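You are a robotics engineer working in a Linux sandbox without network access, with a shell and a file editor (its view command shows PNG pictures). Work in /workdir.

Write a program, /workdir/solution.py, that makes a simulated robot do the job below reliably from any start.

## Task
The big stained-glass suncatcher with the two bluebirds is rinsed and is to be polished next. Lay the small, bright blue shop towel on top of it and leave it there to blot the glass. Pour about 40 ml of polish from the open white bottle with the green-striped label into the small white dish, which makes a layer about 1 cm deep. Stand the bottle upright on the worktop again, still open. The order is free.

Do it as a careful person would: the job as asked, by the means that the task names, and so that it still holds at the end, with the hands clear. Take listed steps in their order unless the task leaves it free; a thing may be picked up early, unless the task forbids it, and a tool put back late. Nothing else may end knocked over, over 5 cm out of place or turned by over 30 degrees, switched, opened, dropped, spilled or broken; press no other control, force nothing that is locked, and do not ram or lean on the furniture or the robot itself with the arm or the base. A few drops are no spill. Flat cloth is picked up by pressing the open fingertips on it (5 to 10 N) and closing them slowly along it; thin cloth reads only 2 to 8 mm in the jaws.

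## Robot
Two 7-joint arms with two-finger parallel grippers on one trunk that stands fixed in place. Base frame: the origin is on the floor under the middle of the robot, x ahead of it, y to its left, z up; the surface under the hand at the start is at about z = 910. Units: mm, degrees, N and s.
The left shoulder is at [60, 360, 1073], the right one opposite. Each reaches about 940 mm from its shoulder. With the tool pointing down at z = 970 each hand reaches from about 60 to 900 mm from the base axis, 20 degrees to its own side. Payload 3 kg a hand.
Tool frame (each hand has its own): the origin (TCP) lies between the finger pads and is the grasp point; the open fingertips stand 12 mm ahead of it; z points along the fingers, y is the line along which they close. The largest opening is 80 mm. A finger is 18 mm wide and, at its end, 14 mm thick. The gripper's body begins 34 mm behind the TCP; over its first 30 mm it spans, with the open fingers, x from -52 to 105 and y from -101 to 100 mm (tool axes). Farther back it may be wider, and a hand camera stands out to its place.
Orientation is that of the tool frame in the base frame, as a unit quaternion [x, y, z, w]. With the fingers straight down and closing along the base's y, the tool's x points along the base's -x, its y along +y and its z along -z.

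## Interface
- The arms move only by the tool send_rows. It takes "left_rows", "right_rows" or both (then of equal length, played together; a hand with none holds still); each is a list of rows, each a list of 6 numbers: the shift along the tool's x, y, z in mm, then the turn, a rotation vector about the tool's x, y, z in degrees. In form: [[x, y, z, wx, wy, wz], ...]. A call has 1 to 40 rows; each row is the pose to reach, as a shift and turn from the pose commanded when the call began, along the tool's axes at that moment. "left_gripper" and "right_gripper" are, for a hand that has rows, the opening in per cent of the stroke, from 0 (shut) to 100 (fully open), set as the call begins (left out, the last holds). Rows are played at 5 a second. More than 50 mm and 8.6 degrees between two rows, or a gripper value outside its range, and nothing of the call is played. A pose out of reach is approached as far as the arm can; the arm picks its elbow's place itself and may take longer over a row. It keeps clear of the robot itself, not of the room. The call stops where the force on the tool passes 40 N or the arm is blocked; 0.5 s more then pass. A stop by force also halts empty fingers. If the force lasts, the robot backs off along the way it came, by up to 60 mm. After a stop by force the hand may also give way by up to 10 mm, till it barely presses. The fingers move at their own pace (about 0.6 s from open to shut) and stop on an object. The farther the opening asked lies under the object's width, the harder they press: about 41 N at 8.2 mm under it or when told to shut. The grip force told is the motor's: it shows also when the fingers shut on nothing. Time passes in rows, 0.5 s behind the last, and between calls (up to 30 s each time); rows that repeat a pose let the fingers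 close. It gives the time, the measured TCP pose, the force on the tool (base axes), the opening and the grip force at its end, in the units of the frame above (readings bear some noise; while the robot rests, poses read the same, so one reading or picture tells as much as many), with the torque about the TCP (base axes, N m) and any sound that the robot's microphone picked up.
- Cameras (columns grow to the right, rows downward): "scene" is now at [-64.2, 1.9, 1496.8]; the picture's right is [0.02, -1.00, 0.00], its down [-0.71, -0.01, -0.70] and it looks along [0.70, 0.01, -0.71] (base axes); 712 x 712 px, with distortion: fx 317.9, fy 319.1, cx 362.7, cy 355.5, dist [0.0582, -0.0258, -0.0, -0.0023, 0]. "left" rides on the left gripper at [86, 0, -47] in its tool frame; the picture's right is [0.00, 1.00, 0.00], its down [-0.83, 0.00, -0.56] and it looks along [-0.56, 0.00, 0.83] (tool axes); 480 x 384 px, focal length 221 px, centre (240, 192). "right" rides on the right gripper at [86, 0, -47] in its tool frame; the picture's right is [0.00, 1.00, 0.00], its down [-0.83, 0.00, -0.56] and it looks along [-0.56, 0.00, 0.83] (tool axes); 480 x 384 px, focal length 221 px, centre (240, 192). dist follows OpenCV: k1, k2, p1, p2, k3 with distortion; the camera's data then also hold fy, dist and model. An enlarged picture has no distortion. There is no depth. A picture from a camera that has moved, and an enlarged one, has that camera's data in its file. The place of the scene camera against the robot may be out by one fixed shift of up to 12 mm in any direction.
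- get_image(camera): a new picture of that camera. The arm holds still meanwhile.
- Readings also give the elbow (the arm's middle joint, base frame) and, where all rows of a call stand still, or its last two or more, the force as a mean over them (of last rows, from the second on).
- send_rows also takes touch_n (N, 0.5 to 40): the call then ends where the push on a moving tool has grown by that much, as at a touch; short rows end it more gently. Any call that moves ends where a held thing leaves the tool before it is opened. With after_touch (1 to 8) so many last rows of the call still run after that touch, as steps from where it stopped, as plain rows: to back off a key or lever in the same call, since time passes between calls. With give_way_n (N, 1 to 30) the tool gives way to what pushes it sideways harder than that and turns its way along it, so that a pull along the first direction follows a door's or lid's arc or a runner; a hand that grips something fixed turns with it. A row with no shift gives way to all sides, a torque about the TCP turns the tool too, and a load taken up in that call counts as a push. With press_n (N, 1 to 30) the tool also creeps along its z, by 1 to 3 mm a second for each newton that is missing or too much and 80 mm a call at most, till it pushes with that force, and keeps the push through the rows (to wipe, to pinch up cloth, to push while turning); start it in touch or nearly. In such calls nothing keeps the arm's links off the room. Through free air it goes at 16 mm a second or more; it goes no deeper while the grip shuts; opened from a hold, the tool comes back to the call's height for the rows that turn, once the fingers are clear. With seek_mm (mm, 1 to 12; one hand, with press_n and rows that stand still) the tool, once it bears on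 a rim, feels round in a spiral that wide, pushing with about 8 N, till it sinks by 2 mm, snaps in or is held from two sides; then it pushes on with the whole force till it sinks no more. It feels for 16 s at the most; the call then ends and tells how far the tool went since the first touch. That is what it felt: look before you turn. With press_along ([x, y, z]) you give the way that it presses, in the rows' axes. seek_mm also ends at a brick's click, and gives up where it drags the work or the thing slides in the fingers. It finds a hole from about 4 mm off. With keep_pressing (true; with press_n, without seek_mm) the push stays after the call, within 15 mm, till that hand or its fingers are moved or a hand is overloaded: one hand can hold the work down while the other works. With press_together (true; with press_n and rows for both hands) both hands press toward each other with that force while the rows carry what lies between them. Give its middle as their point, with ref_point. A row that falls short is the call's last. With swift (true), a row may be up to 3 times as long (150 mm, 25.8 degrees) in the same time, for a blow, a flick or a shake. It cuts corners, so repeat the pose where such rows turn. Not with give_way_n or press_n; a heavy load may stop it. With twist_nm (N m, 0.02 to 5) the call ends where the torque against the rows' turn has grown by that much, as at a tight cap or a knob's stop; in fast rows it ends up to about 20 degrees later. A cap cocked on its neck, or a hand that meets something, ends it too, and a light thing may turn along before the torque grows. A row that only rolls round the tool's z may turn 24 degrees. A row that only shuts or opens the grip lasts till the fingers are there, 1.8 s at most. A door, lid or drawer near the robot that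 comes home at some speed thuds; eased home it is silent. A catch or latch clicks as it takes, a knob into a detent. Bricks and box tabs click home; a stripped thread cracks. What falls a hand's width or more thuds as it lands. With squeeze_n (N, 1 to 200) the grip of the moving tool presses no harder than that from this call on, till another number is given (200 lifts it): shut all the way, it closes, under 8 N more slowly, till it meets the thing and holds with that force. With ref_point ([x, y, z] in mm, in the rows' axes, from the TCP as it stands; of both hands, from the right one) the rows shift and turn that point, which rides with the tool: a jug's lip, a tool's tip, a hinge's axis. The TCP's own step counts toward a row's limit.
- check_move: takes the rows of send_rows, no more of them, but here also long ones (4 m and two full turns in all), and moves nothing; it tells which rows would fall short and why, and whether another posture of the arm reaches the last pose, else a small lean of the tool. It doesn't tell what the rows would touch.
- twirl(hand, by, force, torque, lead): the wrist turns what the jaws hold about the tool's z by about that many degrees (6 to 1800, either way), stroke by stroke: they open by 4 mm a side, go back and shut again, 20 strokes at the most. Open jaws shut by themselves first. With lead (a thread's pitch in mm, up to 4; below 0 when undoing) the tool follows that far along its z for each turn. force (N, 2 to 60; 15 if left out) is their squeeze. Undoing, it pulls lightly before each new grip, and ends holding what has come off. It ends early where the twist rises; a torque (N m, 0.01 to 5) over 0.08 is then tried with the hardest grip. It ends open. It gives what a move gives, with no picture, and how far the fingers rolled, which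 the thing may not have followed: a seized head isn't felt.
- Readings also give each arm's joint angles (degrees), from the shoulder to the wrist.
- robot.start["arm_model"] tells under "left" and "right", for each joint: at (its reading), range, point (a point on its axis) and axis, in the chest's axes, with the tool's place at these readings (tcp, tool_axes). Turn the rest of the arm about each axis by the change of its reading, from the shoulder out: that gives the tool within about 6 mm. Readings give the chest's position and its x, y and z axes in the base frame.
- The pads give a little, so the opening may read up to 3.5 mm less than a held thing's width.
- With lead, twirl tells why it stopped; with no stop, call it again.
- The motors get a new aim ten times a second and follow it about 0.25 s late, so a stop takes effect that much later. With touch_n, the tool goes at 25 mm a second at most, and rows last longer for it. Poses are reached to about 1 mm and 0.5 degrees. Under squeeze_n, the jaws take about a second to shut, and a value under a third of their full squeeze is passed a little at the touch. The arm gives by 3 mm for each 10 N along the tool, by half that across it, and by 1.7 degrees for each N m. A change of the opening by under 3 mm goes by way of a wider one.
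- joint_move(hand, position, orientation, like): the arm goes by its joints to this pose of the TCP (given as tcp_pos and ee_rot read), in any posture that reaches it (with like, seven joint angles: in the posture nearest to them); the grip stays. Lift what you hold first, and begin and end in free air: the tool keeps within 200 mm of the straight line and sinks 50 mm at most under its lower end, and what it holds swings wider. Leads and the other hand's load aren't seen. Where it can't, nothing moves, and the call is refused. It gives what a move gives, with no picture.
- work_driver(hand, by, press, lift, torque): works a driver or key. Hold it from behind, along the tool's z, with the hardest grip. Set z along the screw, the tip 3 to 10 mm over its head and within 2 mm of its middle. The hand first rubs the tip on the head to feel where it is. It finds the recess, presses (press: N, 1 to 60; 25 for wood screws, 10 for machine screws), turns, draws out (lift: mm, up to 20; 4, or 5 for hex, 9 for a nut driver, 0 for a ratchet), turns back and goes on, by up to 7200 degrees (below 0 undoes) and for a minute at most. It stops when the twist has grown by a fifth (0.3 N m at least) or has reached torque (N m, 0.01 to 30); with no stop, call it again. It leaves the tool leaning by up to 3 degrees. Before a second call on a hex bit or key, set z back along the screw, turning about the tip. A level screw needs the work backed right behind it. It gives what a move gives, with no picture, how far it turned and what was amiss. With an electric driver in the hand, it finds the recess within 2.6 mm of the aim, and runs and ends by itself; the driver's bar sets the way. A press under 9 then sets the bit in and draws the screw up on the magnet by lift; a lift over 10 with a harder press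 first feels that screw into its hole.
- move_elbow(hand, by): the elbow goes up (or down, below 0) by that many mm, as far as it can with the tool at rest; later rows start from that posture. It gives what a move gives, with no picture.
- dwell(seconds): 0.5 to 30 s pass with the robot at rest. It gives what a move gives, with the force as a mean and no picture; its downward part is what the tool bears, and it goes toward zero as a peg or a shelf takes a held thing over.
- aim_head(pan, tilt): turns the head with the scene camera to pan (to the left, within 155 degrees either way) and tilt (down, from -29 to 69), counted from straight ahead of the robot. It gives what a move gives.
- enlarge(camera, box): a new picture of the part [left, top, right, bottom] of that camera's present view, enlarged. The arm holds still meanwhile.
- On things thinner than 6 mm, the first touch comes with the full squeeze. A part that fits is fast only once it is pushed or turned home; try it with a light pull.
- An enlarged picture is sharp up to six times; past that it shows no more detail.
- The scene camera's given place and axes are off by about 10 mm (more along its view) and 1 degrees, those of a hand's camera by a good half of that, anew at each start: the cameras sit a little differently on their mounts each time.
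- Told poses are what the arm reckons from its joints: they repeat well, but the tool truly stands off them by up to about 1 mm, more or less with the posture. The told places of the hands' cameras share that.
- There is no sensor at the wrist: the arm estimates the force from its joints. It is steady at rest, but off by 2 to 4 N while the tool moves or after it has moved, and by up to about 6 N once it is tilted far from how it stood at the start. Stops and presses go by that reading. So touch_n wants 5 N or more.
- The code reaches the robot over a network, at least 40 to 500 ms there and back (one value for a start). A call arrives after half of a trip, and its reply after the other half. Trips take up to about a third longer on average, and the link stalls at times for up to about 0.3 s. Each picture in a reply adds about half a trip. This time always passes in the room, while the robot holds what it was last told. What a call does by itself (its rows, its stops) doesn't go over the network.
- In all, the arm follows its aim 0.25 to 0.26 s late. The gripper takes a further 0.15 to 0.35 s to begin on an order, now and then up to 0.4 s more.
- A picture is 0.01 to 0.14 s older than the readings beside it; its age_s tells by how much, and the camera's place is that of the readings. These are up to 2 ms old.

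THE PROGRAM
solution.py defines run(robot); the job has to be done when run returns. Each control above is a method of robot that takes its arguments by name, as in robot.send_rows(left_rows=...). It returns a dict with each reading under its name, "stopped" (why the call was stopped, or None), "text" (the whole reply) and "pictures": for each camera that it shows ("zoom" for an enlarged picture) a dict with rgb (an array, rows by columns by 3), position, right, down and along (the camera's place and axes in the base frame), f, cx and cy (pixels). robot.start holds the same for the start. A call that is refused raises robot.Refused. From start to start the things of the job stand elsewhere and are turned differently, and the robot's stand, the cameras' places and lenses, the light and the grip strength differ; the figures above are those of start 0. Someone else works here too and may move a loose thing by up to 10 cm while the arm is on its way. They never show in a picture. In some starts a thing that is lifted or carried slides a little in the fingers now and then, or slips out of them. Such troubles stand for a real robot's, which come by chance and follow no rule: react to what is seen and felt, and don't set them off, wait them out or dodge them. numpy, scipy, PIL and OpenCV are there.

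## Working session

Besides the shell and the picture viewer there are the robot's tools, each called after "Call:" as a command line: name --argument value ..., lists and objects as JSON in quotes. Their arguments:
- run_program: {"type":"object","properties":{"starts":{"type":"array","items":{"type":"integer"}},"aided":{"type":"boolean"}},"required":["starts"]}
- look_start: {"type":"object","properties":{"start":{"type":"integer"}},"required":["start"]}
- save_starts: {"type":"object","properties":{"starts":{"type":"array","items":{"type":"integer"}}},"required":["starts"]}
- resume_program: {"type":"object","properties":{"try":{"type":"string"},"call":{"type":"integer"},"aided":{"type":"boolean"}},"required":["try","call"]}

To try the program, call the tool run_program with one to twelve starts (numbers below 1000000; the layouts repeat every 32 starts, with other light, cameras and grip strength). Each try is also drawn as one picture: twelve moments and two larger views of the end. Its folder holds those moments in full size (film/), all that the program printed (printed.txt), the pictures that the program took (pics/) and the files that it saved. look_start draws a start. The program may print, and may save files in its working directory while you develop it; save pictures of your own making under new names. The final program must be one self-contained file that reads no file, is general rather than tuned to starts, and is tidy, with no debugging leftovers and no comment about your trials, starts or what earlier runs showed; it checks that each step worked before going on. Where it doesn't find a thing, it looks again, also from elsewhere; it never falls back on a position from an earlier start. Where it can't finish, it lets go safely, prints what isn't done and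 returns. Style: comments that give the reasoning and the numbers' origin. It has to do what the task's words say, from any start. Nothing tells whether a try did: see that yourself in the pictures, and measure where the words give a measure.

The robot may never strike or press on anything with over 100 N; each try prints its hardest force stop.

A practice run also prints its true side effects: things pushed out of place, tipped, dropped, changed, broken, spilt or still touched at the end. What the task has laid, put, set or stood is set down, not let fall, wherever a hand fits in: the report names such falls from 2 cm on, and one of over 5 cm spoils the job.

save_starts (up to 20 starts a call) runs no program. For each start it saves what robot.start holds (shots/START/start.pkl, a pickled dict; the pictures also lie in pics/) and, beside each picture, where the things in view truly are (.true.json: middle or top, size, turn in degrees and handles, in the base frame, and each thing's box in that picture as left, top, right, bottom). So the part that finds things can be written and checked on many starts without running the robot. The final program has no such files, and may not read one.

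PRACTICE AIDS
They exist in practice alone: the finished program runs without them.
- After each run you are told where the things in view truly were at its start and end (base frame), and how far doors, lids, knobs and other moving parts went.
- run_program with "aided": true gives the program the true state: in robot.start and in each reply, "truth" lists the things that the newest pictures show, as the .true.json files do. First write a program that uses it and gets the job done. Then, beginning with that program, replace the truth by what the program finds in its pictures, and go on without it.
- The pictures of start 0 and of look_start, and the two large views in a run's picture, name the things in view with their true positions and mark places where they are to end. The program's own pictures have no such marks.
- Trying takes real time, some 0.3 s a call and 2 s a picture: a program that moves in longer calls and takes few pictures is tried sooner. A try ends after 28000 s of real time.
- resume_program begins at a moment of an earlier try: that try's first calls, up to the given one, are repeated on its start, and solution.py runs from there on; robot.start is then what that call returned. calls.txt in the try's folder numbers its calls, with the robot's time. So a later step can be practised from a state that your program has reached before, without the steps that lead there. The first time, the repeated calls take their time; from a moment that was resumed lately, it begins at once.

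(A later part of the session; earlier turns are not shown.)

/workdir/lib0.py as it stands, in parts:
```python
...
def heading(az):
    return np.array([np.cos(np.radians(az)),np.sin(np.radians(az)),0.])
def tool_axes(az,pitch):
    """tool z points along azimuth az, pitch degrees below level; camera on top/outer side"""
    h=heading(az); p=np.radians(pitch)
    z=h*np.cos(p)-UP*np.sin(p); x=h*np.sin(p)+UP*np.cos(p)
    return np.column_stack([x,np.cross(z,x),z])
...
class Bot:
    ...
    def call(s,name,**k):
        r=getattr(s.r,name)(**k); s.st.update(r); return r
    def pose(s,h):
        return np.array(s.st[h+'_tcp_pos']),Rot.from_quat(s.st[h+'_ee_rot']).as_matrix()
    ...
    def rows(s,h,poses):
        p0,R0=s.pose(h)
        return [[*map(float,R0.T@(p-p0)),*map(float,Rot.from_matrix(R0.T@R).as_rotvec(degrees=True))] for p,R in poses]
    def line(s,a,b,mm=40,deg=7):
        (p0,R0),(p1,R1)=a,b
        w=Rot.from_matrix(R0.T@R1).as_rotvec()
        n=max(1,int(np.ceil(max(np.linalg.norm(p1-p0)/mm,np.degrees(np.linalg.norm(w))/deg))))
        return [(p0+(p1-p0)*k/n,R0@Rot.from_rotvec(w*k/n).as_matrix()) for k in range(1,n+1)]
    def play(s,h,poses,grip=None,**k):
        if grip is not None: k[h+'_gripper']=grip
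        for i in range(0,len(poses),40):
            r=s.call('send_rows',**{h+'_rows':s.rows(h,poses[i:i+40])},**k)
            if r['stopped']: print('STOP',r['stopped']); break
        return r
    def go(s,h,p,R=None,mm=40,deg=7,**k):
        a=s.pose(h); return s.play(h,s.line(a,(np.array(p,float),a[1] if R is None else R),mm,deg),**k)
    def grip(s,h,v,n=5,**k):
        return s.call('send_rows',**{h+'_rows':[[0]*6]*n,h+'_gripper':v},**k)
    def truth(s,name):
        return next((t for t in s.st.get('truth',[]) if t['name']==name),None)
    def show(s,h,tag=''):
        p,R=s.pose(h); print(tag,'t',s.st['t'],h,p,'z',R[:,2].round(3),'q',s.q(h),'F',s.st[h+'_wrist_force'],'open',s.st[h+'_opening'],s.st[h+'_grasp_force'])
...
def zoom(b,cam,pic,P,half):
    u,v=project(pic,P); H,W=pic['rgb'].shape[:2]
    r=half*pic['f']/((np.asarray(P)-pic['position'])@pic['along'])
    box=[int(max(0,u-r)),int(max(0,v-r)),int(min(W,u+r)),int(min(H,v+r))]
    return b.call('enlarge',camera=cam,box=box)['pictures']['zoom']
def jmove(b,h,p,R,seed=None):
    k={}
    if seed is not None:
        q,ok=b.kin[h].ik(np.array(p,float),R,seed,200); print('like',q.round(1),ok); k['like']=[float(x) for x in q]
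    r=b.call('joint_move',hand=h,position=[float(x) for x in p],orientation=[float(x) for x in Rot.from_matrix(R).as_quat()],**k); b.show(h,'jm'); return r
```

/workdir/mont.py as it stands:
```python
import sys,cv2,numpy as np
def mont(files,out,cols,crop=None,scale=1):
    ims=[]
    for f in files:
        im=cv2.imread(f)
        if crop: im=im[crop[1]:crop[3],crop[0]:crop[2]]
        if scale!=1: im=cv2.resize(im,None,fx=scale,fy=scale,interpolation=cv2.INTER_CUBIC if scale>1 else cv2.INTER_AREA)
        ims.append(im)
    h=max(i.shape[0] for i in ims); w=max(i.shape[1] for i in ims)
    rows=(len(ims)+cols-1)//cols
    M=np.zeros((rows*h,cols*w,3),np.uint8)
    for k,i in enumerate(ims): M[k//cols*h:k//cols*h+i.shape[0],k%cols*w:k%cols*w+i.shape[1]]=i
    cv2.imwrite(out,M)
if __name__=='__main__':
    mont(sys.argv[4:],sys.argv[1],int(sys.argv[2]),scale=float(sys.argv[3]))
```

```bash
cd /workdir; cat > plan0.py <<'E'
from scipy.spatial.transform import Rotation as Rot
import numpy as np
def axes_b(az,pitch):
    az,pitch=np.broadcast_arrays(np.radians(az),np.radians(pitch))
    c,s,cp,sp=np.cos(az),np.sin(az),np.cos(pitch),np.sin(pitch)
    x=np.stack([c*sp,s*sp,cp],-1); z=np.stack([c*cp,s*cp,-sp],-1)
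    return np.stack([x,np.cross(z,x),z],-1)
def head_b(az):
    a=np.radians(az); return np.stack([np.cos(a),np.sin(a),0*a],-1)
class BK:
    def __init__(s,start,hand):
        m=start['arm_model'][hand]; c=np.array(start['chest position'])
        s.at=np.array(m['at']); s.lo,s.hi=np.array(m['range']).T; s.pt=np.array(m['point'])+c
        s.ax=np.array(m['axis']); s.ax/=np.linalg.norm(s.ax,axis=1)[:,None]; s.tcp=np.array(m['tcp'])+c
        s.R=Rot.from_matrix(np.array(m['tool_axes']).T).as_matrix()
        s.K=np.array([np.cross(np.eye(3),a) for a in s.ax]); s.side=1 if hand=='left' else -1
    def fk(s,q):
        n=len(q); R=np.tile(np.eye(3),(n,1,1)); t=np.zeros((n,3)); P=np.empty((n,7,3)); A=np.empty((n,7,3))
        d=np.radians(q-s.at)[:,:,None,None]
        for i in range(7):
            P[:,i]=R@s.pt[i]+t; A[:,i]=R@s.ax[i]
            R=R@(np.eye(3)+np.sin(d[:,i])*s.K[i]+(1-np.cos(d[:,i]))*(s.K[i]@s.K[i])); t=P[:,i]-R@s.pt[i]
        return R@s.tcp+t,R@s.R,P,A
    def ik(s,p,R,q,n=4):
        for _ in range(n):
            t,M,P,A=s.fk(q)
            e=np.c_[(p-t)/300,Rot.from_matrix(R@M.transpose(0,2,1)).as_rotvec()]
            Jt=np.concatenate([np.cross(A,t[:,None]-P)/300,A],2)
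            dq=(Jt@np.linalg.solve(Jt.transpose(0,2,1)@Jt+1e-3*np.eye(6),e[...,None]))[...,0]
            dq*=np.minimum(1,.35/(np.abs(dq).max(1,keepdims=True)+1e-9))
            q=np.clip(q+np.degrees(dq),s.lo,s.hi)
        return q,np.abs(e).max(1)<5e-3
    def balls(s,q):
        t,M,P,A=s.fk(q); E,W,F=P[:,3],P[:,4],t-207*M[:,:,2]
        c=[E+55*A[:,3],E-55*A[:,3],(E+W)/2,W+70*A[:,5],W-70*A[:,5],F-30*M[:,:,2],F+60*M[:,:,2]]
        return np.stack(c,1),np.array([65,65,90,60,60,55,60.])
ALPHA=15; HG=85
def pour_pose(D,az,th):
    R=axes_b(az,ALPHA+th); h=head_b(az)
    lip=axes_b(0,ALPHA).T@np.array([14,0,148.-HG])
    t=np.radians(th)
    z=max(910+22+148*np.cos(t)+12*np.sin(t),990)
    off=np.interp(th,[0,40],[76,15])
    return np.r_[D[:2],z]-h*off-R@lip,R
def plan(start,B,D,verbose=False):
    out=[]
    for hand in('left','right'):
        k=BK(start,hand)
        ap,da,sw,wr=[a.ravel() for a in np.meshgrid(np.arange(-180,180,15.),np.arange(-90,91,15.),[-40,-15,15,40.],[0])]
        ag=ap+da; n=len(ap)
        rho=np.degrees(np.arctan2(D[1]-k.pt[0,1],D[0]-k.pt[0,0]))
        j7=(-k.side*(rho-ap-180)+209)%360-209
        q=np.tile([-k.side*rho,0,0,120,0,60,0.],(n,1)); q[:,0]-=sw; q[:,2]+=sw; q[:,6]=np.clip(j7,-209,119)
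        q,ok=k.ik(*pour_pose(D,ap,95),q,25)
        path=[pour_pose(D,ap,t) for t in np.arange(95,-1,-9.5)]
        S=path[-1][0]; G=np.r_[B[:2],910+HG]
        path+=[(S+(G+[0,0,22]-S)*f,axes_b(ap+da*f,ALPHA)) for f in np.linspace(0,1,11)[1:]]
        Rg=axes_b(ag,ALPHA); hg=head_b(ag)
        path+=[(G-hg*d+[0,0,u],Rg) for d,u in((0,0),(40,0),(80,10),(90,50),(90,100))]
        jm=np.full(n,99.); cl=np.full(n,999.); st=np.zeros(n); el=np.full(n,2000.); selfd=np.full(n,999.)
        for p,R in path:
            q1,o=k.ik(p,R,q); ok&=o; st=np.maximum(st,np.abs(q1-q).max(1)); q=q1
            jm=np.minimum(jm,np.minimum(q-k.lo,k.hi-q).min(1))
            c,r=k.balls(q); cl=np.minimum(cl,(c[:,:,2]-r-910).min(1)); el=np.minimum(el,c[:,:2,2].mean(1))
            d=np.hypot(np.linalg.norm(c[:,3:,:2]-k.pt[0,:2],axis=2),np.maximum(0,c[:,3:,2]-1073))-r[3:]-80
            selfd=np.minimum(selfd,d.min(1))
        # carry clear of dish
        a=S[:,:2]; v=G[:2]-a; f=np.clip(((D[:2]-a)*v).sum(1)/(v*v).sum(1),0,1); dd=np.linalg.norm(a+v*f[:,None]-D[:2],axis=1)
        sc=np.minimum.reduce([jm/30,cl/60,selfd/80,(el-1100)/150,20/st])-.001*np.abs(da)-(dd<85)*.5
        sc[~ok]=-9
        for i in np.argsort(-sc)[:3]: out.append((round(sc[i],2),hand,ag[i],ap[i],sw[i],'jm %.0f cl %.0f self %.0f el %.0f st %.0f dd %.0f'%(jm[i],cl[i],selfd[i],el[i],st[i],dd[i]),q[i].round()))
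    out.sort(key=lambda o:-o[0]); return out
E
cat > t2.py <<'E'
from plan0 import *
import pickle,json,time
np.set_printoptions(suppress=True,linewidth=150)
for s in range(32):
    st=pickle.load(open(f'shots/{s}/start.pkl','rb')); T={t['name']:t for t in json.load(open(f'shots/{s}/pics/000_scene.true.json'))['things']}
    B=np.array(T['polish bottle']['centre']);D=np.array(T['polish dish']['centre'])
    t=time.time(); o=plan(st,B,D); print(s,B[:2],D[:2],*o[0],'|',*next(x for x in o if x[1]!=o[0][1])[:4])
print(time.time()-t)
E
python3 t2.py
```

```text
0 [405. 330.] [423. 234.] 0.71 left -120.0 -120.0 -15.0 jm 21 cl 63 self 163 el 1333 st 13 dd 87 [ 29.  18. -61. 113.  43. 130.  22.] | 0.55 right 15.0 15.0
1 [277. -32.] [298. 283.] 1.01 right -45.0 0.0 40.0 jm 40 cl 63 self 249 el 1302 st 9 dd 88 [ 75.   8.  17. 118. -48. 116. -36.] | 0.07 left 75.0 75.0
2 [296. 161.] [292. 304.] 1.04 right 15.0 30.0 40.0 jm 34 cl 63 self 202 el 1290 st 14 dd 89 [ 67.  -8.  24. 139. -85.  67. -51.] | 0.02 left 75.0 75.0
3 [325. 225.] [367. 356.] 0.71 right 15.0 15.0 15.0 jm 44 cl 63 self 264 el 1207 st 15 dd 89 [107.   3. -19. 127. -88.  67. -52.] | 0.35 left 90.0 90.0
4 [339. 167.] [462. 682.] 1.05 left 105.0 105.0 15.0 jm 33 cl 63 self 205 el 1290 st 12 dd 90 [  8.  33.  58.  97. -32. 142.  -2.] | -9.0 right -270.0 -180.0
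5 [369. 186.] [395. 340.] 0.76 right 15.0 15.0 15.0 jm 40 cl 63 self 231 el 1214 st 15 dd 89 [102.  -3. -20. 134. -94.  63. -51.] | 0.49 left 90.0 90.0
6 [471. 107.] [348. 244.] 0.96 right 135.0 150.0 -40.0 jm 29 cl 63 self 393 el 1256 st 9 dd 90 [ 39.  30. -22.  90.  73. 109.  53.] | 0.37 left 75.0 75.0
7 [338. 108.] [331. 337.] 1.04 right 0.0 15.0 15.0 jm 37 cl 63 self 218 el 1258 st 12 dd 89 [103.  -5. -13. 136. -79.  81. -50.] | 0.17 left 90.0 90.0
8 [324.  -9.] [321. 181.] 1.01 right -30.0 15.0 40.0 jm 36 cl 63 self 212 el 1362 st 14 dd 88 [ 45.   1.  45. 129. -59. 103. -43.] | 0.4 left 60.0 60.0
9 [493. 253.] [467. 368.] 0.87 left 105.0 105.0 40.0 jm 26 cl 63 self 181 el 1253 st 16 dd 90 [-92. -43. 118.  95. -22. 111. -59.] | -9.0 right -270.0 -180.0
10 [303.  65.] [339. 350.] 0.91 right 0.0 0.0 15.0 jm 30 cl 63 self 177 el 1236 st 9 dd 88 [111. -12. -15. 143. -77.  86. -48.] | 0.21 left 90.0 90.0
11 [455. 115.] [389. 241.] 0.83 right 150.0 150.0 -40.0 jm 34 cl 63 self 441 el 1225 st 8 dd 90 [ 34.  42. -15.  70.  68. 120.  55.] | 0.57 left 75.0 75.0
12 [360.  59.] [460. 319.] 0.83 left 75.0 90.0 40.0 jm 25 cl 63 self 177 el 1239 st 9 dd 90 [-54. -48. 109.  99. -17. 109. -62.] | 0.55 right 135.0 135.0
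13 [477.  48.] [408. 424.] 0.54 left 60.0 105.0 40.0 jm 18 cl 46 self 133 el 1204 st 7 dd 90 [-53. -57.  99. 104. -16.  85. -75.] | -9.0 right -270.0 -180.0
14 [376.  -9.] [313. 344.] 1.01 right -30.0 15.0 15.0 jm 38 cl 63 self 225 el 1258 st 11 dd 89 [101.   1. -18. 129. -63.  98. -46.] | 0.09 left 90.0 90.0
15 [349. 141.] [357. 321.] 1.04 right 15.0 15.0 15.0 jm 31 cl 63 self 185 el 1264 st 12 dd 88 [ 98. -10. -13. 142. -94.  67. -50.] | 0.31 left 90.0 90.0
16 [427. 262.] [304. 299.] 0.87 right 135.0 150.0 -40.0 jm 27 cl 63 self 447 el 1252 st 8 dd 90 [ 47.  36. -16.  81.  80.  97.  61.] | 0.06 left 105.0 105.0
17 [418. 289.] [441. 499.] 0.86 left 120.0 120.0 40.0 jm 26 cl 63 self 180 el 1267 st 11 dd 90 [-89. -41. 111. 102. -16. 118. -53.] | -9.0 right -270.0 -180.0
18 [501. 219.] [477. 369.] 0.91 left 105.0 120.0 40.0 jm 28 cl 63 self 190 el 1243 st 14 dd 90 [  7.  43.  52.  79. -59. 146. -25.] | -9.0 right -270.0 -180.0
19 [444.  75.] [414. 422.] 0.59 left 75.0 105.0 40.0 jm 19 cl 52 self 138 el 1198 st 8 dd 90 [-61. -58. 103.  96. -13. 101. -72.] | -9.0 right -270.0 -180.0
20 [265.  -6.] [385. 327.] 0.91 right -30.0 0.0 15.0 jm 35 cl 63 self 218 el 1240 st 9 dd 90 [109.   2. -12. 127. -53. 107. -41.] | 0.44 left 105.0 105.0
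21 [486. -10.] [461. 360.] 0.79 left 60.0 105.0 40.0 jm 25 cl 63 self 175 el 1241 st 15 dd 90 [-73. -44. 126.  87. -33.  99. -64.] | -9.0 right -270.0 -180.0
22 [452. 149.] [370. 356.] 0.69 right 30.0 30.0 15.0 jm 26 cl 63 self 206 el 1203 st 20 dd 87 [  91.  -12.  -30.  141. -125.   41.  -44.] | 0.36 left 90.0 90.0
23 [438. 182.] [335. 371.] 0.65 right 30.0 45.0 15.0 jm 31 cl 63 self 224 el 1199 st 27 dd 89 [  97.   -8.  -32.  137. -121.   42.  -45.] | 0.18 left 105.0 105.0
24 [498. 129.] [414. 428.] 0.59 left 75.0 105.0 40.0 jm 19 cl 48 self 139 el 1203 st 7 dd 90 [-64. -57. 100. 103. -15.  91. -74.] | -9.0 right -270.0 -180.0
25 [449. 214.] [318. 302.] 0.92 right 135.0 150.0 -40.0 jm 28 cl 63 self 433 el 1241 st 8 dd 90 [ 43.  34. -16.  83.  78. 101.  59.] | 0.13 left 75.0 75.0
26 [272. 307.] [379. 297.] 1.05 right 0.0 0.0 40.0 jm 56 cl 63 self 405 el 1262 st 9 dd 90 [ 83.  29.  18.  92. -80.  93. -58.] | 0.02 left 75.0 45.0
27 [321. 130.] [324. 513.] 0.34 left 135.0 135.0 40.0 jm 10 cl 63 self 88 el 1194 st 12 dd 90 [-87. -57. 107.  82.   8. 144. -48.] | -9.0 right -270.0 -180.0
28 [298.  82.] [427. 380.] 0.66 left 105.0 105.0 40.0 jm 20 cl 63 self 144 el 1216 st 11 dd 90 [-69. -52. 111.  86.  -3. 133. -53.] | -9.0 right -270.0 -180.0
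29 [407. 154.] [355.  38.] 1.03 left -165.0 -165.0 -40.0 jm 31 cl 63 self 210 el 1265 st 15 dd 90 [ 45.  38. -49.  84.  43. 145.  13.] | 1.02 right -30.0 -60.0
30 [295. 179.] [303. 416.] 0.07 left 105.0 105.0 40.0 jm 2 cl 44 self 46 el 1155 st 9 dd 90 [-52. -69.  89. 111.   1. 120. -74.] | -9.0 right -270.0 -180.0
31 [437.  26.] [351. 465.] 0.32 left -180.0 -180.0 40.0 jm 10 cl 63 self 91 el 1149 st 18 dd 90 [  3.  66.  52.  41.  14. 141.  64.] | -9.0 right -270.0 -180.0
1.3654286861419678
```

```bash
cd /workdir; cat > exp1.py <<'E'
def run(robot):
    b=Bot(robot)
    B=np.array(b.truth('polish bottle')['centre']); D=np.array(b.truth('polish dish')['centre'])
    sc=robot.start['pictures']['scene']
    o=plan(robot.start,B,D)[0]; print(o)
    _,h,ag,ap,_,_,q=o; oh='left' if h=='right' else 'right'; sg=1 if oh=='left' else -1
    b.go(oh,[420,sg*650,1280],tool_axes(180,90))
    R=tool_axes(ag,ALPHA); G=np.r_[B[:2],910+HG]; hg=heading(ag)
    jmove(b,h,G-hg*90+[0,0,100],R,q)
    b.go(h,G-hg*85+[0,0,10],R); b.show(h)
    b.call('get_image',camera=h)
    if b.go(h,G,R,mm=20)['stopped']: return
    b.grip(h,0,n=6); b.show(h,'grip')
    b.call('get_image',camera=h); b.call('get_image',camera='scene')
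    b.go(h,G+[0,0,22],mm=10); b.show(h)
    b.go(h,*pour_pose(D,ap,0),mm=15,deg=4); b.show(h)
    b.play(h,[pour_pose(D,ap,t) for t in range(3,52,3)]); b.show(h)
    for th in list(range(52,92,2)):
        b.play(h,[pour_pose(D,ap,th)]*10); b.show(h,str(th))
        b.call('get_image',camera=h)
        zoom(b,'scene',sc,np.r_[D[:2],950],80)
        print([t for t in b.st['truth'] if t['name'] in('polish bottle','polish dish')])
    b.play(h,[pour_pose(D,ap,t) for t in range(87,-1,-3)]); b.show(h)
    zoom(b,'scene',sc,np.r_[D[:2],935],60)
    b.call('get_image',camera=h)
E
cat lib0.py plan0.py exp1.py > solution.py
```

```text
(no output)
```

Call:
run_program --starts '[2]' --aided true

```text
start 2: the program crashed; ended at 16 s after 11 calls; force stops 0; side effects: polish bottle is still touched; picture: runs/007_start2/film.png
truly, at the start (base frame, mm): shop towel middle [861.0, -14.0, 919.0], its own corners [[791.0, 64.0, 916.0], [796.0, -98.0, 922.0], [934.0, -77.0, 937.0], [931.0, 60.0, 925.0]], 82% lying open; bluebird suncatcher middle [663.0, -232.0, 923.0], turned -88.0 degrees; polish bottle middle [296.0, 161.0, 984.0], turned 11.0 degrees; polish dish middle [292.0, 304.0, 933.0], turned -162.0 degrees; granite worktop top [580.0, 572.0, 910.0], turned -90.0 degrees; fresh paper towel middle [827.0, -150.0, 1393.0], its own corners [[809.0, -37.0, 1289.0], [808.0, -263.0, 1289.0], [895.0, -263.0, 1446.0], [895.0, -37.0, 1446.0]], 42% lying open; mixer tap spout middle [702.0, -425.0, 1188.0], turned to 0.0 degrees (shut 0.0, open 60.0); stained paper towel middle [635.0, 95.0, 911.0], its own corners [[493.0, 205.0, 910.0], [499.0, -22.0, 911.0], [777.0, -15.0, 912.0], [771.0, 212.0, 911.0]], 100% lying open; stained paper towel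 middle [640.0, 332.0, 911.0], its own corners [[504.0, 450.0, 910.0], [498.0, 222.0, 910.0], [776.0, 214.0, 911.0], [782.0, 442.0, 910.0]], 100% lying open; polish bottle cap middle [350.0, 0.0, 918.0], turned -90.0 degrees; heart suncatcher middle [543.0, 520.0, 912.0], turned -82.0 degrees; brush pot middle [890.0, 102.0, 960.0], turned -90.0 degrees
truly, at the end (base frame, mm): shop towel middle [861.0, -14.0, 919.0], its own corners [[791.0, 64.0, 916.0], [796.0, -98.0, 922.0], [934.0, -77.0, 937.0], [931.0, 60.0, 925.0]], 82% lying open; bluebird suncatcher middle [663.0, -232.0, 923.0], turned -88.0 degrees; polish bottle middle [260.0, 202.0, 988.0], turned 16.0 degrees; polish dish middle [292.0, 304.0, 933.0], turned -162.0 degrees; granite worktop top [580.0, 572.0, 910.0], turned -90.0 degrees; polish bottle cap middle [350.0, 0.0, 918.0], turned -90.0 degrees; leaf suncatcher middle [569.0, 634.0, 912.0], turned -96.0 degrees; stained paper towel middle [635.0, 95.0, 911.0], its own corners [[493.0, 205.0, 910.0], [499.0, -22.0, 911.0], [777.0, -15.0, 912.0], [771.0, 212.0, 911.0]], 100% lying open; heart suncatcher middle [543.0, 520.0, 912.0], turned -82.0 degrees; supply unit drawer middle [464.0, 480.0, 788.0], slid to 0.0 (shut 0.0, open 475.0); stained paper towel middle [640.0, 332.0, 911.0], its own corners [[504.0, 450.0, 910.0], [498.0, 222.0, 910.0], [776.0, 214.0, 911.0], [782.0, 442.0, 910.0]], 100% lying open; patina brush middle [630.0, 735.0, 915.0], turned -2.0 degrees
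truly, parts that move: mixer tap spout turns from 0 (shut) to 60 (open) degrees: 0 at the start, 0 to 0 on the way, 0 at the end; towel unit drawer slides from 0 (shut) to 475 (open) mm: 0 at the start, 0 to 0 on the way, 0 at the end; supply unit drawer slides from 0 (shut) to 475 (open) mm: 0 at the start, 0 to 0 on the way, 0 at the end
(np.float64(1.04), 'right', np.float64(15.0), np.float64(30.0), np.float64(40.0), 'jm 34 cl 63 self 202 el 1290 st 14 dd 89', array([ 67.,  -8.,  24., 139., -85.,  67., -51.]))
like [ 66.9  -7.8  24.1 138.9 -85.4  67.5 -50.7] True
jm t 7.2 right [ 209.   138.2 1095.4] z [ 0.933  0.251 -0.258] q [ 64.8  -7.9  26.2 138.8 -85.3  67.2 -50.9] F [-1.9, -0.4, -4.9] open 80.0 0.0
 t 8.3 right [ 213.4  138.3 1004.7] z [ 0.934  0.249 -0.257] q [ 64.1   4.2  27.4 139.5 -92.7  71.6 -38.3] F [-0.1, -2.5, -5.1] open 80.0 0.0
grip t 12.2 right [296.4 161.4 994.8] z [ 0.933  0.25  -0.258] q [  58.4    9.8   22.2  133.9 -102.6   66.2  -38.4] F [0.7, -2.0, -3.4] open 51.2 35.7
 t 14.5 right [ 296.1  161.1 1016. ] z [ 0.933  0.25  -0.26 ] q [  57.9    6.8   22.4  134.2 -101.    64.7  -41. ] F [0.5, -0.9, -6.0] open 51.0 35.7
 t 16.1 right [ 260.5  202.8 1016.7] z [ 0.898  0.355 -0.26 ] q [  59.8   10.    24.3  130.4 -103.7   63.8  -41.9] F [0.2, -2.3, -6.2] open 51.0 36.2
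Traceback (most recent call last):
  File "solution.py", line 174, in run
    b.play(h,[pour_pose(D,ap,t) for t in range(3,52,3)]); b.show(h)
    ~~~~~~^^^^^^^^^^^^^^^^^^^^^^^^^^^^^^^^^^^^^^^^^^^^^^
  File "solution.py", line 58, in play
    r=s.call('send_rows',**{h+'_rows':s.rows(h,poses[i:i+40])},**k)
  File "solution.py", line 43, in call
    r=getattr(s.r,name)(**k); s.st.update(r); return r
Refused: row 1 steps farther than a row can; nothing moved
```

```bash
cd /workdir; cat runs/007_start2/calls.txt; ls runs/007_start2/pics/*.png; cat > exp2.py <<'E'
def run(robot):
    print(robot.start['text'])
    b=Bot(robot)
    print(b.truth('polish bottle'))
    D=np.array([292,304,933.]); h='right'; ap=30
    b.call('get_image',camera=h)
    ps=b.line(b.pose(h),pour_pose(D,ap,0),15,4); print(len(ps),ps[-1][0])
    print(b.call('check_move',right_rows=b.rows(h,ps))['text'])
    r=b.play(h,ps); print(r['text'])
    b.call('get_image',camera=h)
    print(b.truth('polish bottle'))
E
cat lib0.py plan0.py exp2.py > solution.py
```

```text
1 4.4 s send_rows
2 7.2 s joint_move
3 8.3 s send_rows
4 8.4 s get_image
5 10.0 s send_rows
6 12.2 s send_rows
7 12.3 s get_image
8 12.4 s get_image
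9 14.5 s send_rows
10 16.1 s send_rows
runs/007_start2/pics/000_left.png
runs/007_start2/pics/000_right.png
runs/007_start2/pics/000_scene.png
runs/007_start2/pics/005_right.png
runs/007_start2/pics/009_right.png
runs/007_start2/pics/010_scene.png
```

Call:
resume_program --try "runs/007_start2" --call 9 --aided true

```text
start 2: the program ran to its end; ended at 16 s after 4 calls; force stops 0; side effects: polish bottle is still touched; picture: runs/008_start2/film.png
truly, at the start (base frame, mm): shop towel middle [861.0, -14.0, 919.0], its own corners [[791.0, 64.0, 916.0], [796.0, -98.0, 922.0], [934.0, -77.0, 937.0], [931.0, 60.0, 925.0]], 82% lying open; bluebird suncatcher middle [663.0, -232.0, 923.0], turned -88.0 degrees; polish bottle middle [296.0, 161.0, 984.0], turned 11.0 degrees; polish dish middle [292.0, 304.0, 933.0], turned -162.0 degrees; granite worktop top [580.0, 572.0, 910.0], turned -90.0 degrees; fresh paper towel middle [827.0, -150.0, 1393.0], its own corners [[809.0, -37.0, 1289.0], [808.0, -263.0, 1289.0], [895.0, -263.0, 1446.0], [895.0, -37.0, 1446.0]], 42% lying open; mixer tap spout middle [702.0, -425.0, 1188.0], turned to 0.0 degrees (shut 0.0, open 60.0); stained paper towel middle [635.0, 95.0, 911.0], its own corners [[493.0, 205.0, 910.0], [499.0, -22.0, 911.0], [777.0, -15.0, 912.0], [771.0, 212.0, 911.0]], 100% lying open; stained paper towel middle [640.0, 332.0, 911.0], its own corners [[504.0, 450.0, 910.0], [498.0, 222.0, 910.0], [776.0, 214.0, 911.0], [782.0, 442.0, 910.0]], 100% lying open; polish bottle cap middle [350.0, 0.0, 918.0], turned -90.0 degrees; heart suncatcher middle [543.0, 520.0, 912.0], turned -82.0 degrees; brush pot middle [890.0, 102.0, 960.0], turned -90.0 degrees
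truly, at the end (base frame, mm): shop towel middle [861.0, -14.0, 919.0], its own corners [[791.0, 64.0, 916.0], [796.0, -98.0, 922.0], [934.0, -77.0, 937.0], [931.0, 60.0, 925.0]], 82% lying open; bluebird suncatcher middle [663.0, -232.0, 923.0], turned -88.0 degrees; polish bottle middle [260.0, 203.0, 989.0], turned 16.0 degrees; polish dish middle [292.0, 304.0, 933.0], turned -162.0 degrees; granite worktop top [580.0, 572.0, 910.0], turned -90.0 degrees; polish bottle cap middle [350.0, 0.0, 918.0], turned -90.0 degrees; leaf suncatcher middle [569.0, 634.0, 912.0], turned -96.0 degrees; stained paper towel middle [635.0, 95.0, 911.0], its own corners [[493.0, 205.0, 910.0], [499.0, -22.0, 911.0], [777.0, -15.0, 912.0], [771.0, 212.0, 911.0]], 100% lying open; heart suncatcher middle [543.0, 520.0, 912.0], turned -82.0 degrees; supply unit drawer middle [464.0, 480.0, 788.0], slid to 0.0 (shut 0.0, open 475.0); stained paper towel middle [640.0, 332.0, 911.0], its own corners [[504.0, 450.0, 910.0], [498.0, 222.0, 910.0], [776.0, 214.0, 911.0], [782.0, 442.0, 910.0]], 100% lying open; patina brush middle [630.0, 735.0, 915.0], turned -2.0 degrees
truly, parts that move: mixer tap spout turns from 0 (shut) to 60 (open) degrees: 0 at the start, 0 to 0 on the way, 0 at the end; towel unit drawer slides from 0 (shut) to 475 (open) mm: 0 at the start, 0 to 0 on the way, 0 at the end; supply unit drawer slides from 0 (shut) to 475 (open) mm: 0 at the start, 0 to 0 on the way, 0 at the end
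t: 14.5
left_tcp_pos: [420.4, 650.2, 1279.9]
left_ee_rot: [0.0, 1.0, 0.0, -0.001]
left_wrist_force: [0.0, 1.0, -0.8]
left_torque: [-0.16, 0.07, 0.14]
left_opening: 80.0
left_grasp_force: 0.1
left_joint angles: [-5.3, -18.5, -27.2, 105.2, -8.4, 91.5, -31.5]
left_elbow: [26.0, 395.0, 1396.1]
right_tcp_pos: [296.2, 161.2, 1016.1]
right_ee_rot: [0.787, 0.104, 0.603, -0.079]
right_wrist_force: [0.5, -0.9, -6.0]
right_torque: [0.21, -0.46, 0.06]
right_opening: 51.0
right_grasp_force: 35.8
right_joint angles: [57.9, 6.8, 22.4, 134.2, -101.0, 64.7, -41.0]
right_elbow: [92.9, -246.9, 1378.3]
right joints allow a turn about the tool's z of: [160.0, -160.0]
chest position: [-0.1, -0.0, 1073.0]
chest axes: [[1.0, 0.0, 0.0], [0.0, 1.0, 0.0], [0.0, 0.0, 1.0]]
head pan, tilt: [0.4, 52.4]
{'name': 'polish bottle', 'centre': [295.0, 161.0, 987.0], 'size': [52.0, 52.0, 148.0], 'yaw': 9.0, 'tilt': 0, 'foot_top_z': [913.0, 1061.0]}
9 [ 214.05771366  259.         1017.        ]
right hand would fall short: row 5, 6, 7, 8, 9 (row 5: the arm would meet the other arm; short by 16.0 mm and 2.0 degrees; no clear posture reaches the last pose from here)
t: 16.2
left_tcp_pos: [420.2, 650.3, 1280.0]
left_ee_rot: [0.0, 1.0, 0.0, 0.0]
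left_wrist_force: [-0.5, 1.3, -1.0]
left_torque: [-0.28, 0.07, 0.04]
left_opening: 80.0
left_grasp_force: 0.0
left_joint angles: [-5.3, -18.5, -27.2, 105.2, -8.4, 91.5, -31.5]
left_elbow: [26.0, 395.0, 1396.1]
right_tcp_pos: [260.7, 202.9, 1017.5]
right_ee_rot: [0.78, 0.147, 0.598, -0.116]
right_wrist_force: [-0.2, -3.3, -5.3]
right_torque: [0.32, -0.29, 0.17]
right_opening: 51.0
right_grasp_force: 35.7
right_joint angles: [59.8, 9.9, 24.3, 130.3, -103.7, 63.7, -41.8]
right_elbow: [94.9, -232.0, 1371.0]
right hand out of reach, approached as far as the arm can: row 5 (row 5: the arm would meet the other arm; short by 16.0 mm and 2.0 degrees)
right joints allow a turn about the tool's z of: [20.0, 0.0]
chest position: [-0.1, -0.0, 1073.0]
chest axes: [[1.0, 0.0, 0.0], [0.0, 1.0, 0.0], [0.0, 0.0, 1.0]]
head pan, tilt: [0.4, 52.4]
{'name': 'polish bottle', 'centre': [260.0, 203.0, 989.0], 'size': [52.0, 52.0, 148.0], 'yaw': 16.0, 'tilt': 0, 'foot_top_z': [915.0, 1063.0]}
```

```bash
cd /workdir; ls runs/008_start2/pics/; python3 -c "
from mont import mont
import glob
mont(['runs/007_start2/pics/005_right.png','runs/007_start2/pics/009_right.png']+sorted(glob.glob('runs/008_start2/pics/*_right.png'))[-2:-1],'v/a.png',3)
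mont(['runs/007_start2/pics/010_scene.png','runs/008_start2/film/'+sorted(__import__('os').listdir('runs/008_start2/film'))[-1]],'v/b.png',2,crop=(100,200,612,620),scale=1.4)
mont(['v/a.png','v/b.png'],'v/a.png',1)
"
```

```text
013_right.json
013_right.png
016_right.json
016_right.png
```

View /workdir/v/a.png

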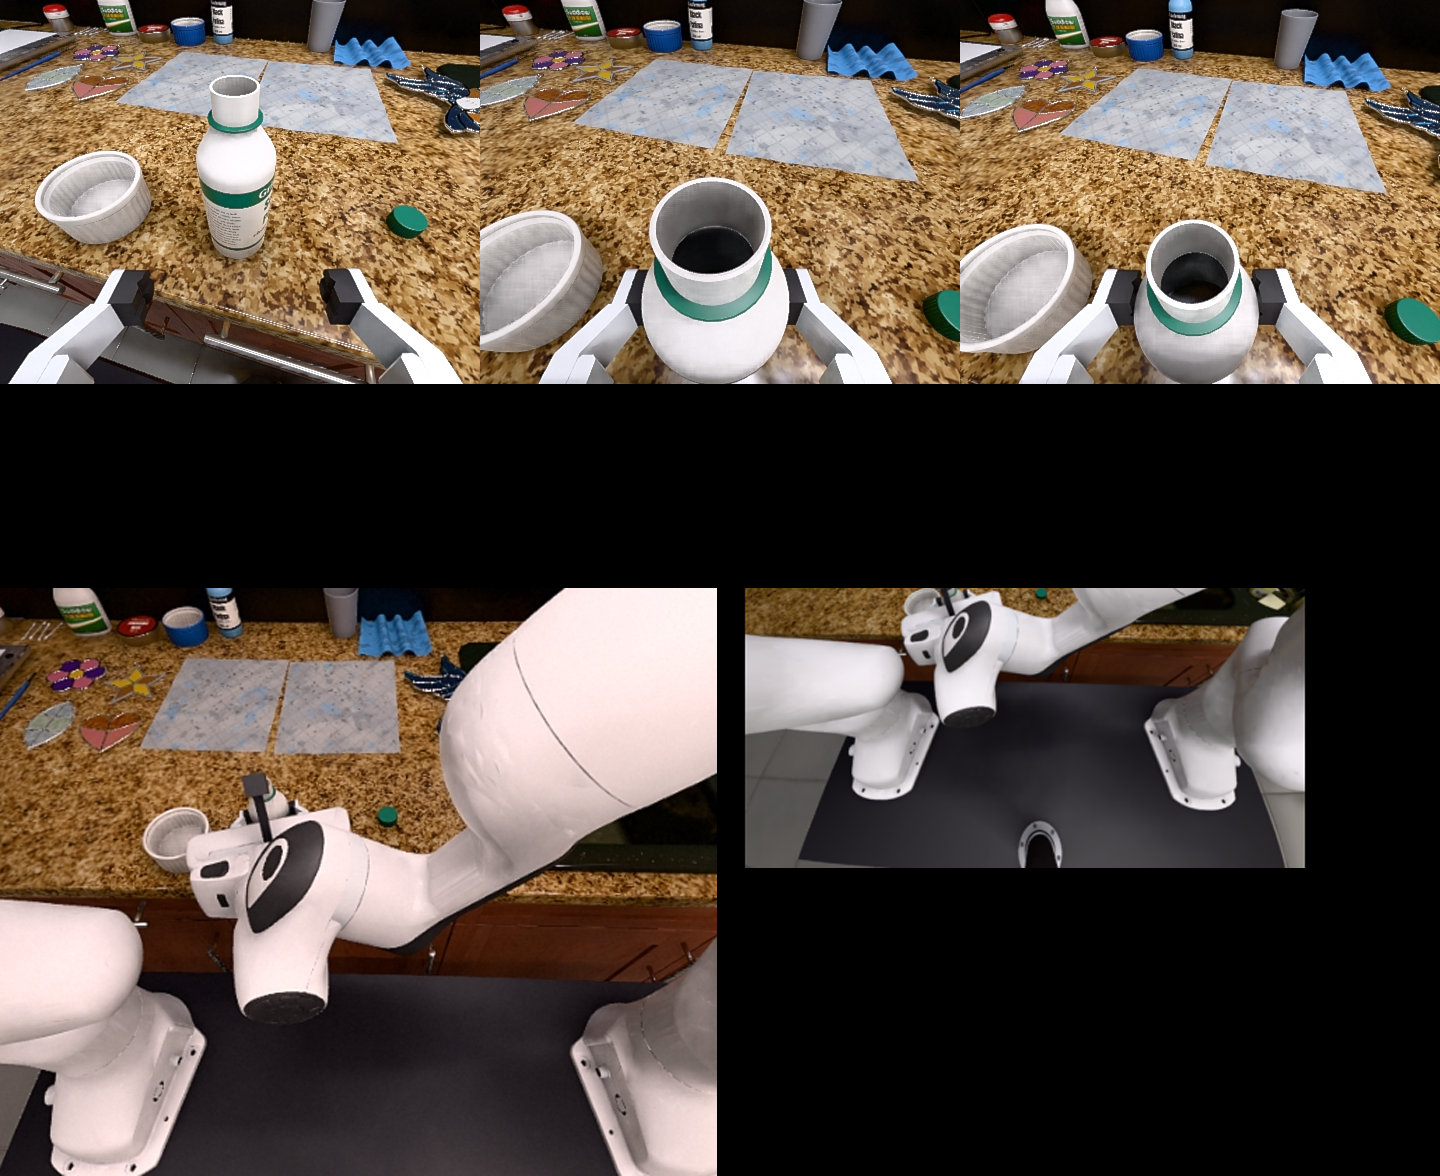

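```bash
cd /workdir; cat > exp1.py <<'E'
def run(robot):
    b=Bot(robot)
    B=np.array(b.truth('polish bottle')['centre']); D=np.array(b.truth('polish dish')['centre'])
    sc=robot.start['pictures']['scene']
    o=plan(robot.start,B,D)[0]; print(o)
    _,h,ag,ap,_,_,q=o; oh='left' if h=='right' else 'right'; sg=1 if oh=='left' else -1
    b.go(oh,[420,sg*650,1300],tool_axes(180,90))
    R=tool_axes(ag,ALPHA); G=np.r_[B[:2],910+HG]; hg=heading(ag)
    def tr(tag):
        t=b.truth('polish bottle'); p,R=b.pose(h)
        print(tag,b.st['t'],t and ((R.T@(t['centre']-p)).round(1),t['centre'],t['tilt']),b.st[h+'_opening'],b.st[h+'_grasp_force'],b.st[h+'_wrist_force'],b.st.get(h+'_mean force'),b.st[h+'_torque'])
    jmove(b,h,G-hg*90+[0,0,100],R,q)
    b.go(h,G-hg*85+[0,0,10],R); b.show(h)
    b.call('get_image',camera=h)
    if b.go(h,G,R,mm=20)['stopped']: return
    b.grip(h,0,n=6); tr('grip')
    b.call('get_image',camera=h); b.call('get_image',camera='scene')
    b.go(h,G+[0,0,22],mm=10); tr('lift')
    b.go(h,*pour_pose(D,ap,0),mm=15,deg=4); tr('carry')
    b.play(h,[pour_pose(D,ap,t) for t in range(3,52,3)]); b.show(h)
    for th in list(range(52,92,2)):
        b.play(h,[pour_pose(D,ap,th)]*10); tr(str(th))
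        b.call('get_image',camera=h)
        zoom(b,'scene',sc,np.r_[D[:2],950],80)
    print([t for t in b.st['truth'] if t['name'] in('polish bottle','polish dish')])
    b.play(h,[pour_pose(D,ap,t) for t in range(87,-1,-3)]); b.show(h)
    zoom(b,'scene',sc,np.r_[D[:2],935],60)
    b.call('get_image',camera=h)
E
cat lib0.py plan0.py exp1.py > solution.py
```

```text
(no output)
```

Call:
run_program --starts '[6]' --aided true

```text
start 6: the program ran to its end; ended at 108 s after 74 calls; force stops 0; side effects: polish bottle is still touched; picture: runs/009_start6/film.png
truly, at the start (base frame, mm): shop towel middle [911.0, -14.0, 919.0], its own corners [[841.0, 64.0, 916.0], [846.0, -98.0, 922.0], [984.0, -76.0, 937.0], [981.0, 60.0, 925.0]], 82% lying open; bluebird suncatcher middle [713.0, -232.0, 923.0], turned -88.0 degrees; polish bottle middle [471.0, 107.0, 984.0], turned 137.0 degrees; polish dish middle [348.0, 244.0, 933.0], turned -37.0 degrees; granite worktop top [629.0, 573.0, 910.0], turned -90.0 degrees; polish bottle cap middle [400.0, 0.0, 918.0], turned -90.0 degrees; stained paper towel middle [685.0, 95.0, 911.0], its own corners [[543.0, 205.0, 910.0], [549.0, -22.0, 911.0], [827.0, -15.0, 912.0], [821.0, 212.0, 911.0]], 100% lying open; stained paper towel middle [690.0, 332.0, 911.0], its own corners [[554.0, 450.0, 910.0], [548.0, 222.0, 910.0], [826.0, 214.0, 911.0], [832.0, 442.0, 910.0]], 100% lying open; mixer tap spout middle [752.0, -425.0, 1188.0], turned to 0.0 degrees (shut 0.0, open 60.0); fresh paper towel middle [877.0, -150.0, 1393.0], its own corners [[859.0, -37.0, 1289.0], [858.0, -263.0, 1289.0], [945.0, -263.0, 1446.0], [945.0, -37.0, 1446.0]], 42% lying open; heart suncatcher middle [593.0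, 520.0, 912.0], turned -82.0 degrees; towel unit drawer middle [514.0, 80.0, 788.0], slid to 0.0 (shut 0.0, open 475.0)
truly, at the end (base frame, mm): shop towel middle [911.0, -14.0, 919.0], its own corners [[841.0, 64.0, 916.0], [846.0, -98.0, 922.0], [984.0, -76.0, 937.0], [981.0, 60.0, 925.0]], 82% lying open; bluebird suncatcher middle [713.0, -232.0, 923.0], turned -88.0 degrees; polish bottle middle [439.0, 187.0, 986.0], turned 147.0 degrees; polish dish middle [348.0, 244.0, 933.0], turned -37.0 degrees; granite worktop top [629.0, 573.0, 910.0], turned -90.0 degrees; polish bottle cap middle [400.0, 0.0, 918.0], turned -90.0 degrees; towel unit drawer middle [514.0, 80.0, 788.0], slid to 0.0 (shut 0.0, open 475.0); stained paper towel middle [685.0, 95.0, 911.0], its own corners [[543.0, 205.0, 910.0], [549.0, -22.0, 911.0], [827.0, -15.0, 912.0], [821.0, 212.0, 911.0]], 100% lying open; stained paper towel middle [690.0, 332.0, 911.0], its own corners [[554.0, 450.0, 910.0], [548.0, 222.0, 910.0], [826.0, 214.0, 911.0], [832.0, 442.0, 910.0]], 100% lying open; supply unit drawer middle [514.0, 480.0, 788.0], slid to 0.0 (shut 0.0, open 475.0); heart suncatcher middle [593.0, 520.0, 912.0], turned -82.0 degrees; leaf suncatcher middle [619.0, 635.0, 912.0], turned -96.0 degrees
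truly, parts that move: mixer tap spout turns from 0 (shut) to 60 (open) degrees: 0 at the start, 0 to 0 on the way, 0 at the end; towel unit drawer slides from 0 (shut) to 475 (open) mm: 0 at the start, 0 to 0 on the way, 0 at the end; supply unit drawer slides from 0 (shut) to 475 (open) mm: 0 at the start, 0 to 0 on the way, 0 at the end
.5 [1.5, 1.6, -1.7] [0.95, 1.22, -1.38] [0.03, 0.04, 0.17]
62 44.8 (array([-35.7,  -2.8,  -3.1]), [444.0, 185.0, 990.0], 67) 49.5 21.0 [1.6, 1.3, -2.2] [1.69, 1.16, -1.83] [0.05, 0.1, 0.08]
64 48.7 (array([-35.5,  -2.5,  -3.6]), [445.0, 185.0, 989.0], 68) 49.5 20.7 [0.1, 1.2, -1.4] [-0.06, 1.65, -1.11] [0.06, 0.01, 0.15]
66 52.5 (array([-35.2,  -2.6,  -3. ]), [445.0, 185.0, 988.0], 70) 49.5 21.0 [-2.5, 1.1, -2.3] [-2.1, 0.89, -2.21] [0.02, -0.29, 0.09]
68 56.4 (array([-35.9,  -2.5,  -3.3]), [446.0, 185.0, 987.0], 73) 49.5 20.4 [0.1, 0.5, -3.4] [0.32, 0.22, -3.49] [0.01, 0.03, 0.12]
70 60.2 (array([-35.6,  -2.5,  -3.6]), [446.0, 184.0, 986.0], 74) 49.5 20.5 [-0.2, -0.1, -2.4] [0.2, -0.18, -2.5] [0.01, -0.04, 0.03]
72 64.0 (array([-36.2,  -3. ,  -3.4]), [447.0, 184.0, 985.0], 76) 49.5 20.5 [1.0, 2.1, -1.2] [0.8, 1.83, -1.2] [-0.13, 0.15, 0.24]
74 67.8 (array([-35.8,  -3.1,  -3.6]), [446.0, 184.0, 990.0], 79) 49.5 20.5 [1.4, -0.7, -1.9] [1.37, -0.78, -1.76] [0.18, 0.12, 0.05]
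76 71.7 (array([-35.4,  -2.8,  -4.3]), [446.0, 183.0, 992.0], 80) 49.5 20.9 [0.2, 0.5, -3.6] [0.77, 0.41, -3.11] [-0.02, 0.0, -0.01]
78 75.6 (array([-35.3,  -2.8,  -3. ]), [446.0, 185.0, 996.0], 82) 49.5 20.9 [-0.5, 1.0, -3.5] [-0.25, 0.52, -3.52] [-0.16, 0.0, -0.01]
80 79.5 (array([-35.9,  -2.7,  -3.1]), [446.0, 184.0, 999.0], 84) 49.5 20.6 [-0.7, 0.2, -2.7] [-0.76, -0.26, -2.93] [0.06, -0.11, 0.0]
82 83.3 (array([-36.1,  -3.2,  -3.2]), [446.0, 184.0, 1003.0], 86) 49.5 20.8 [0.7, 0.7, -4.6] [0.75, 0.36, -4.64] [-0.08, 0.24, -0.1]
84 87.2 (array([-36. ,  -2.6,  -3.4]), [445.0, 185.0, 1006.0], 88) 49.5 20.6 [-1.4, -0.8, -2.6] [-1.34, -0.41, -3.04] [0.03, -0.17, 0.13]
86 91.0 (array([-35.6,  -3.6,  -3.2]), [445.0, 184.0, 1010.0], 90) 49.5 20.9 [-1.2, -0.3, -3.7] [-0.86, -0.13, -3.72] [-0.03, 0.0, 0.0]
88 94.8 (array([-35.8,  -2.2,  -3.7]), [444.0, 186.0, 1013.0], 92) 49.5 20.2 [1.1, 1.8, -3.0] [1.33, 1.58, -2.92] [-0.25, 0.15, -0.04]
90 98.7 (array([-36.7,  -3.7,  -4.2]), [443.0, 184.0, 1018.0], 95) 48.6 18.4 [1.5, 0.0, -2.8] [1.21, 0.06, -2.86] [-0.13, 0.18, 0.08]
[{'name': 'polish bottle', 'centre': [443.0, 184.0, 1018.0], 'size': [52.0, 52.0, 148.0], 'yaw': -11.0, 'tilt': 95, 'foot_top_z': [984.0, 1051.0]}, {'name': 'polish dish', 'centre': [348.0, 244.0, 933.0], 'size': [90.0, 88.0, 46.0], 'yaw': -37.0, 'tilt': 0, 'foot_top_z': [910.0, 956.0]}]
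 t 106.6 right [ 429.   198.4 1021.6] z [-0.833  0.481 -0.273] q [ 48.3  41.3 -12.7  80.6  72.  103.1  52. ] F [2.0, 1.5, 12.0] open 47.5 20.9
```

```bash
cd /workdir; head -12 runs/009_start6/printed.txt | cut -c1-220; python3 -c "
from mont import mont
import glob
r=sorted(glob.glob('runs/009_start6/pics/*_right.png')); z=sorted(glob.glob('runs/009_start6/pics/*_zoom.png'))
print(len(r),len(z))
mont([r[i] for i in (2,3,9,12,14,16,18,20,22)],'v/a.png',3)
mont([z[i] for i in (0,9,11,13,15,17,19,20)],'v/b.png',4,scale=.5)
"
```

```text
(np.float64(0.96), 'right', np.float64(135.0), np.float64(150.0), np.float64(-40.0), 'jm 29 cl 63 self 393 el 1256 st 9 dd 90', array([ 39.,  30., -22.,  90.,  73., 109.,  53.]))
like [ 38.8  30.  -22.2  90.3  72.9 108.9  52.8] True
jm t 6.8 right [ 534.1   44.1 1094.7] z [-0.682  0.684 -0.258] q [ 39.   30.  -22.2  90.4  73.  108.8  53. ] F [-1.2, -0.8, 1.7] open 80.1 0.0
 t 8.2 right [ 532.1   45.8 1005.5] z [-0.684  0.684 -0.255] q [ 37.9  36.5 -19.9  92.3  72.7 105.2  45. ] F [0.7, -0.1, 2.6] open 80.1 0.1
grip 13.1 (array([-10. ,   0.4,   2.3]), [471.0, 107.0, 984.0], 0) 51.5 20.8 [0.0, 1.9, 1.6] [0.14, 1.75, 1.54] [0.19, -0.29, 0.32]
lift 15.6 (array([-30.3,  -0. ,   8.3]), [471.0, 107.0, 985.0], 0) 51.5 21.0 [1.1, 1.2, -2.9] [0.14, 1.75, 1.54] [0.42, -0.03, 0.26]
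carry 18.4 (array([-35.4,  -2.7,  -3.5]), [436.0, 190.0, 986.0], 8) 49.7 21.1 [1.5, -0.3, 3.7] [0.14, 1.75, 1.54] [0.05, -0.38, 0.4]
 t 22.7 right [ 410.1  208.  1004.8] z [-0.356  0.211 -0.91 ] q [ 72.7  28.3 -24.9  92.2  38.1  70.9  64.2] F [-1.5, 1.7, -1.2] open 49.5 20.8
52 25.6 (array([-35.6,  -3.1,  -4.1]), [440.0, 188.0, 994.0], 57) 49.5 20.9 [0.5, -0.2, -1.8] [0.32, 0.22, -1.96] [0.21, 0.02, 0.08]
54 29.4 (array([-35.7,  -3.1,  -3.4]), [441.0, 187.0, 994.0], 59) 49.5 20.5 [-0.6, 0.0, -1.1] [-0.98, 0.29, -1.18] [0.2, -0.04, -0.03]
56 33.3 (array([-35.4,  -2.4,  -3.6]), [441.0, 187.0, 993.0], 61) 49.5 20.3 [0.8, 2.3, -3.0] [0.89, 2.65, -2.77] [-0.08, 0.14, 0.18]
58 37.1 (array([-36.3,  -2.5,  -3.1]), [444.0, 186.0, 991.0], 62) 49.5 21.0 [-1.4, -1.2, -2.6] [-1.16, -1.24, -2.32] [0.27, -0.13, 0.04]
24 21
```

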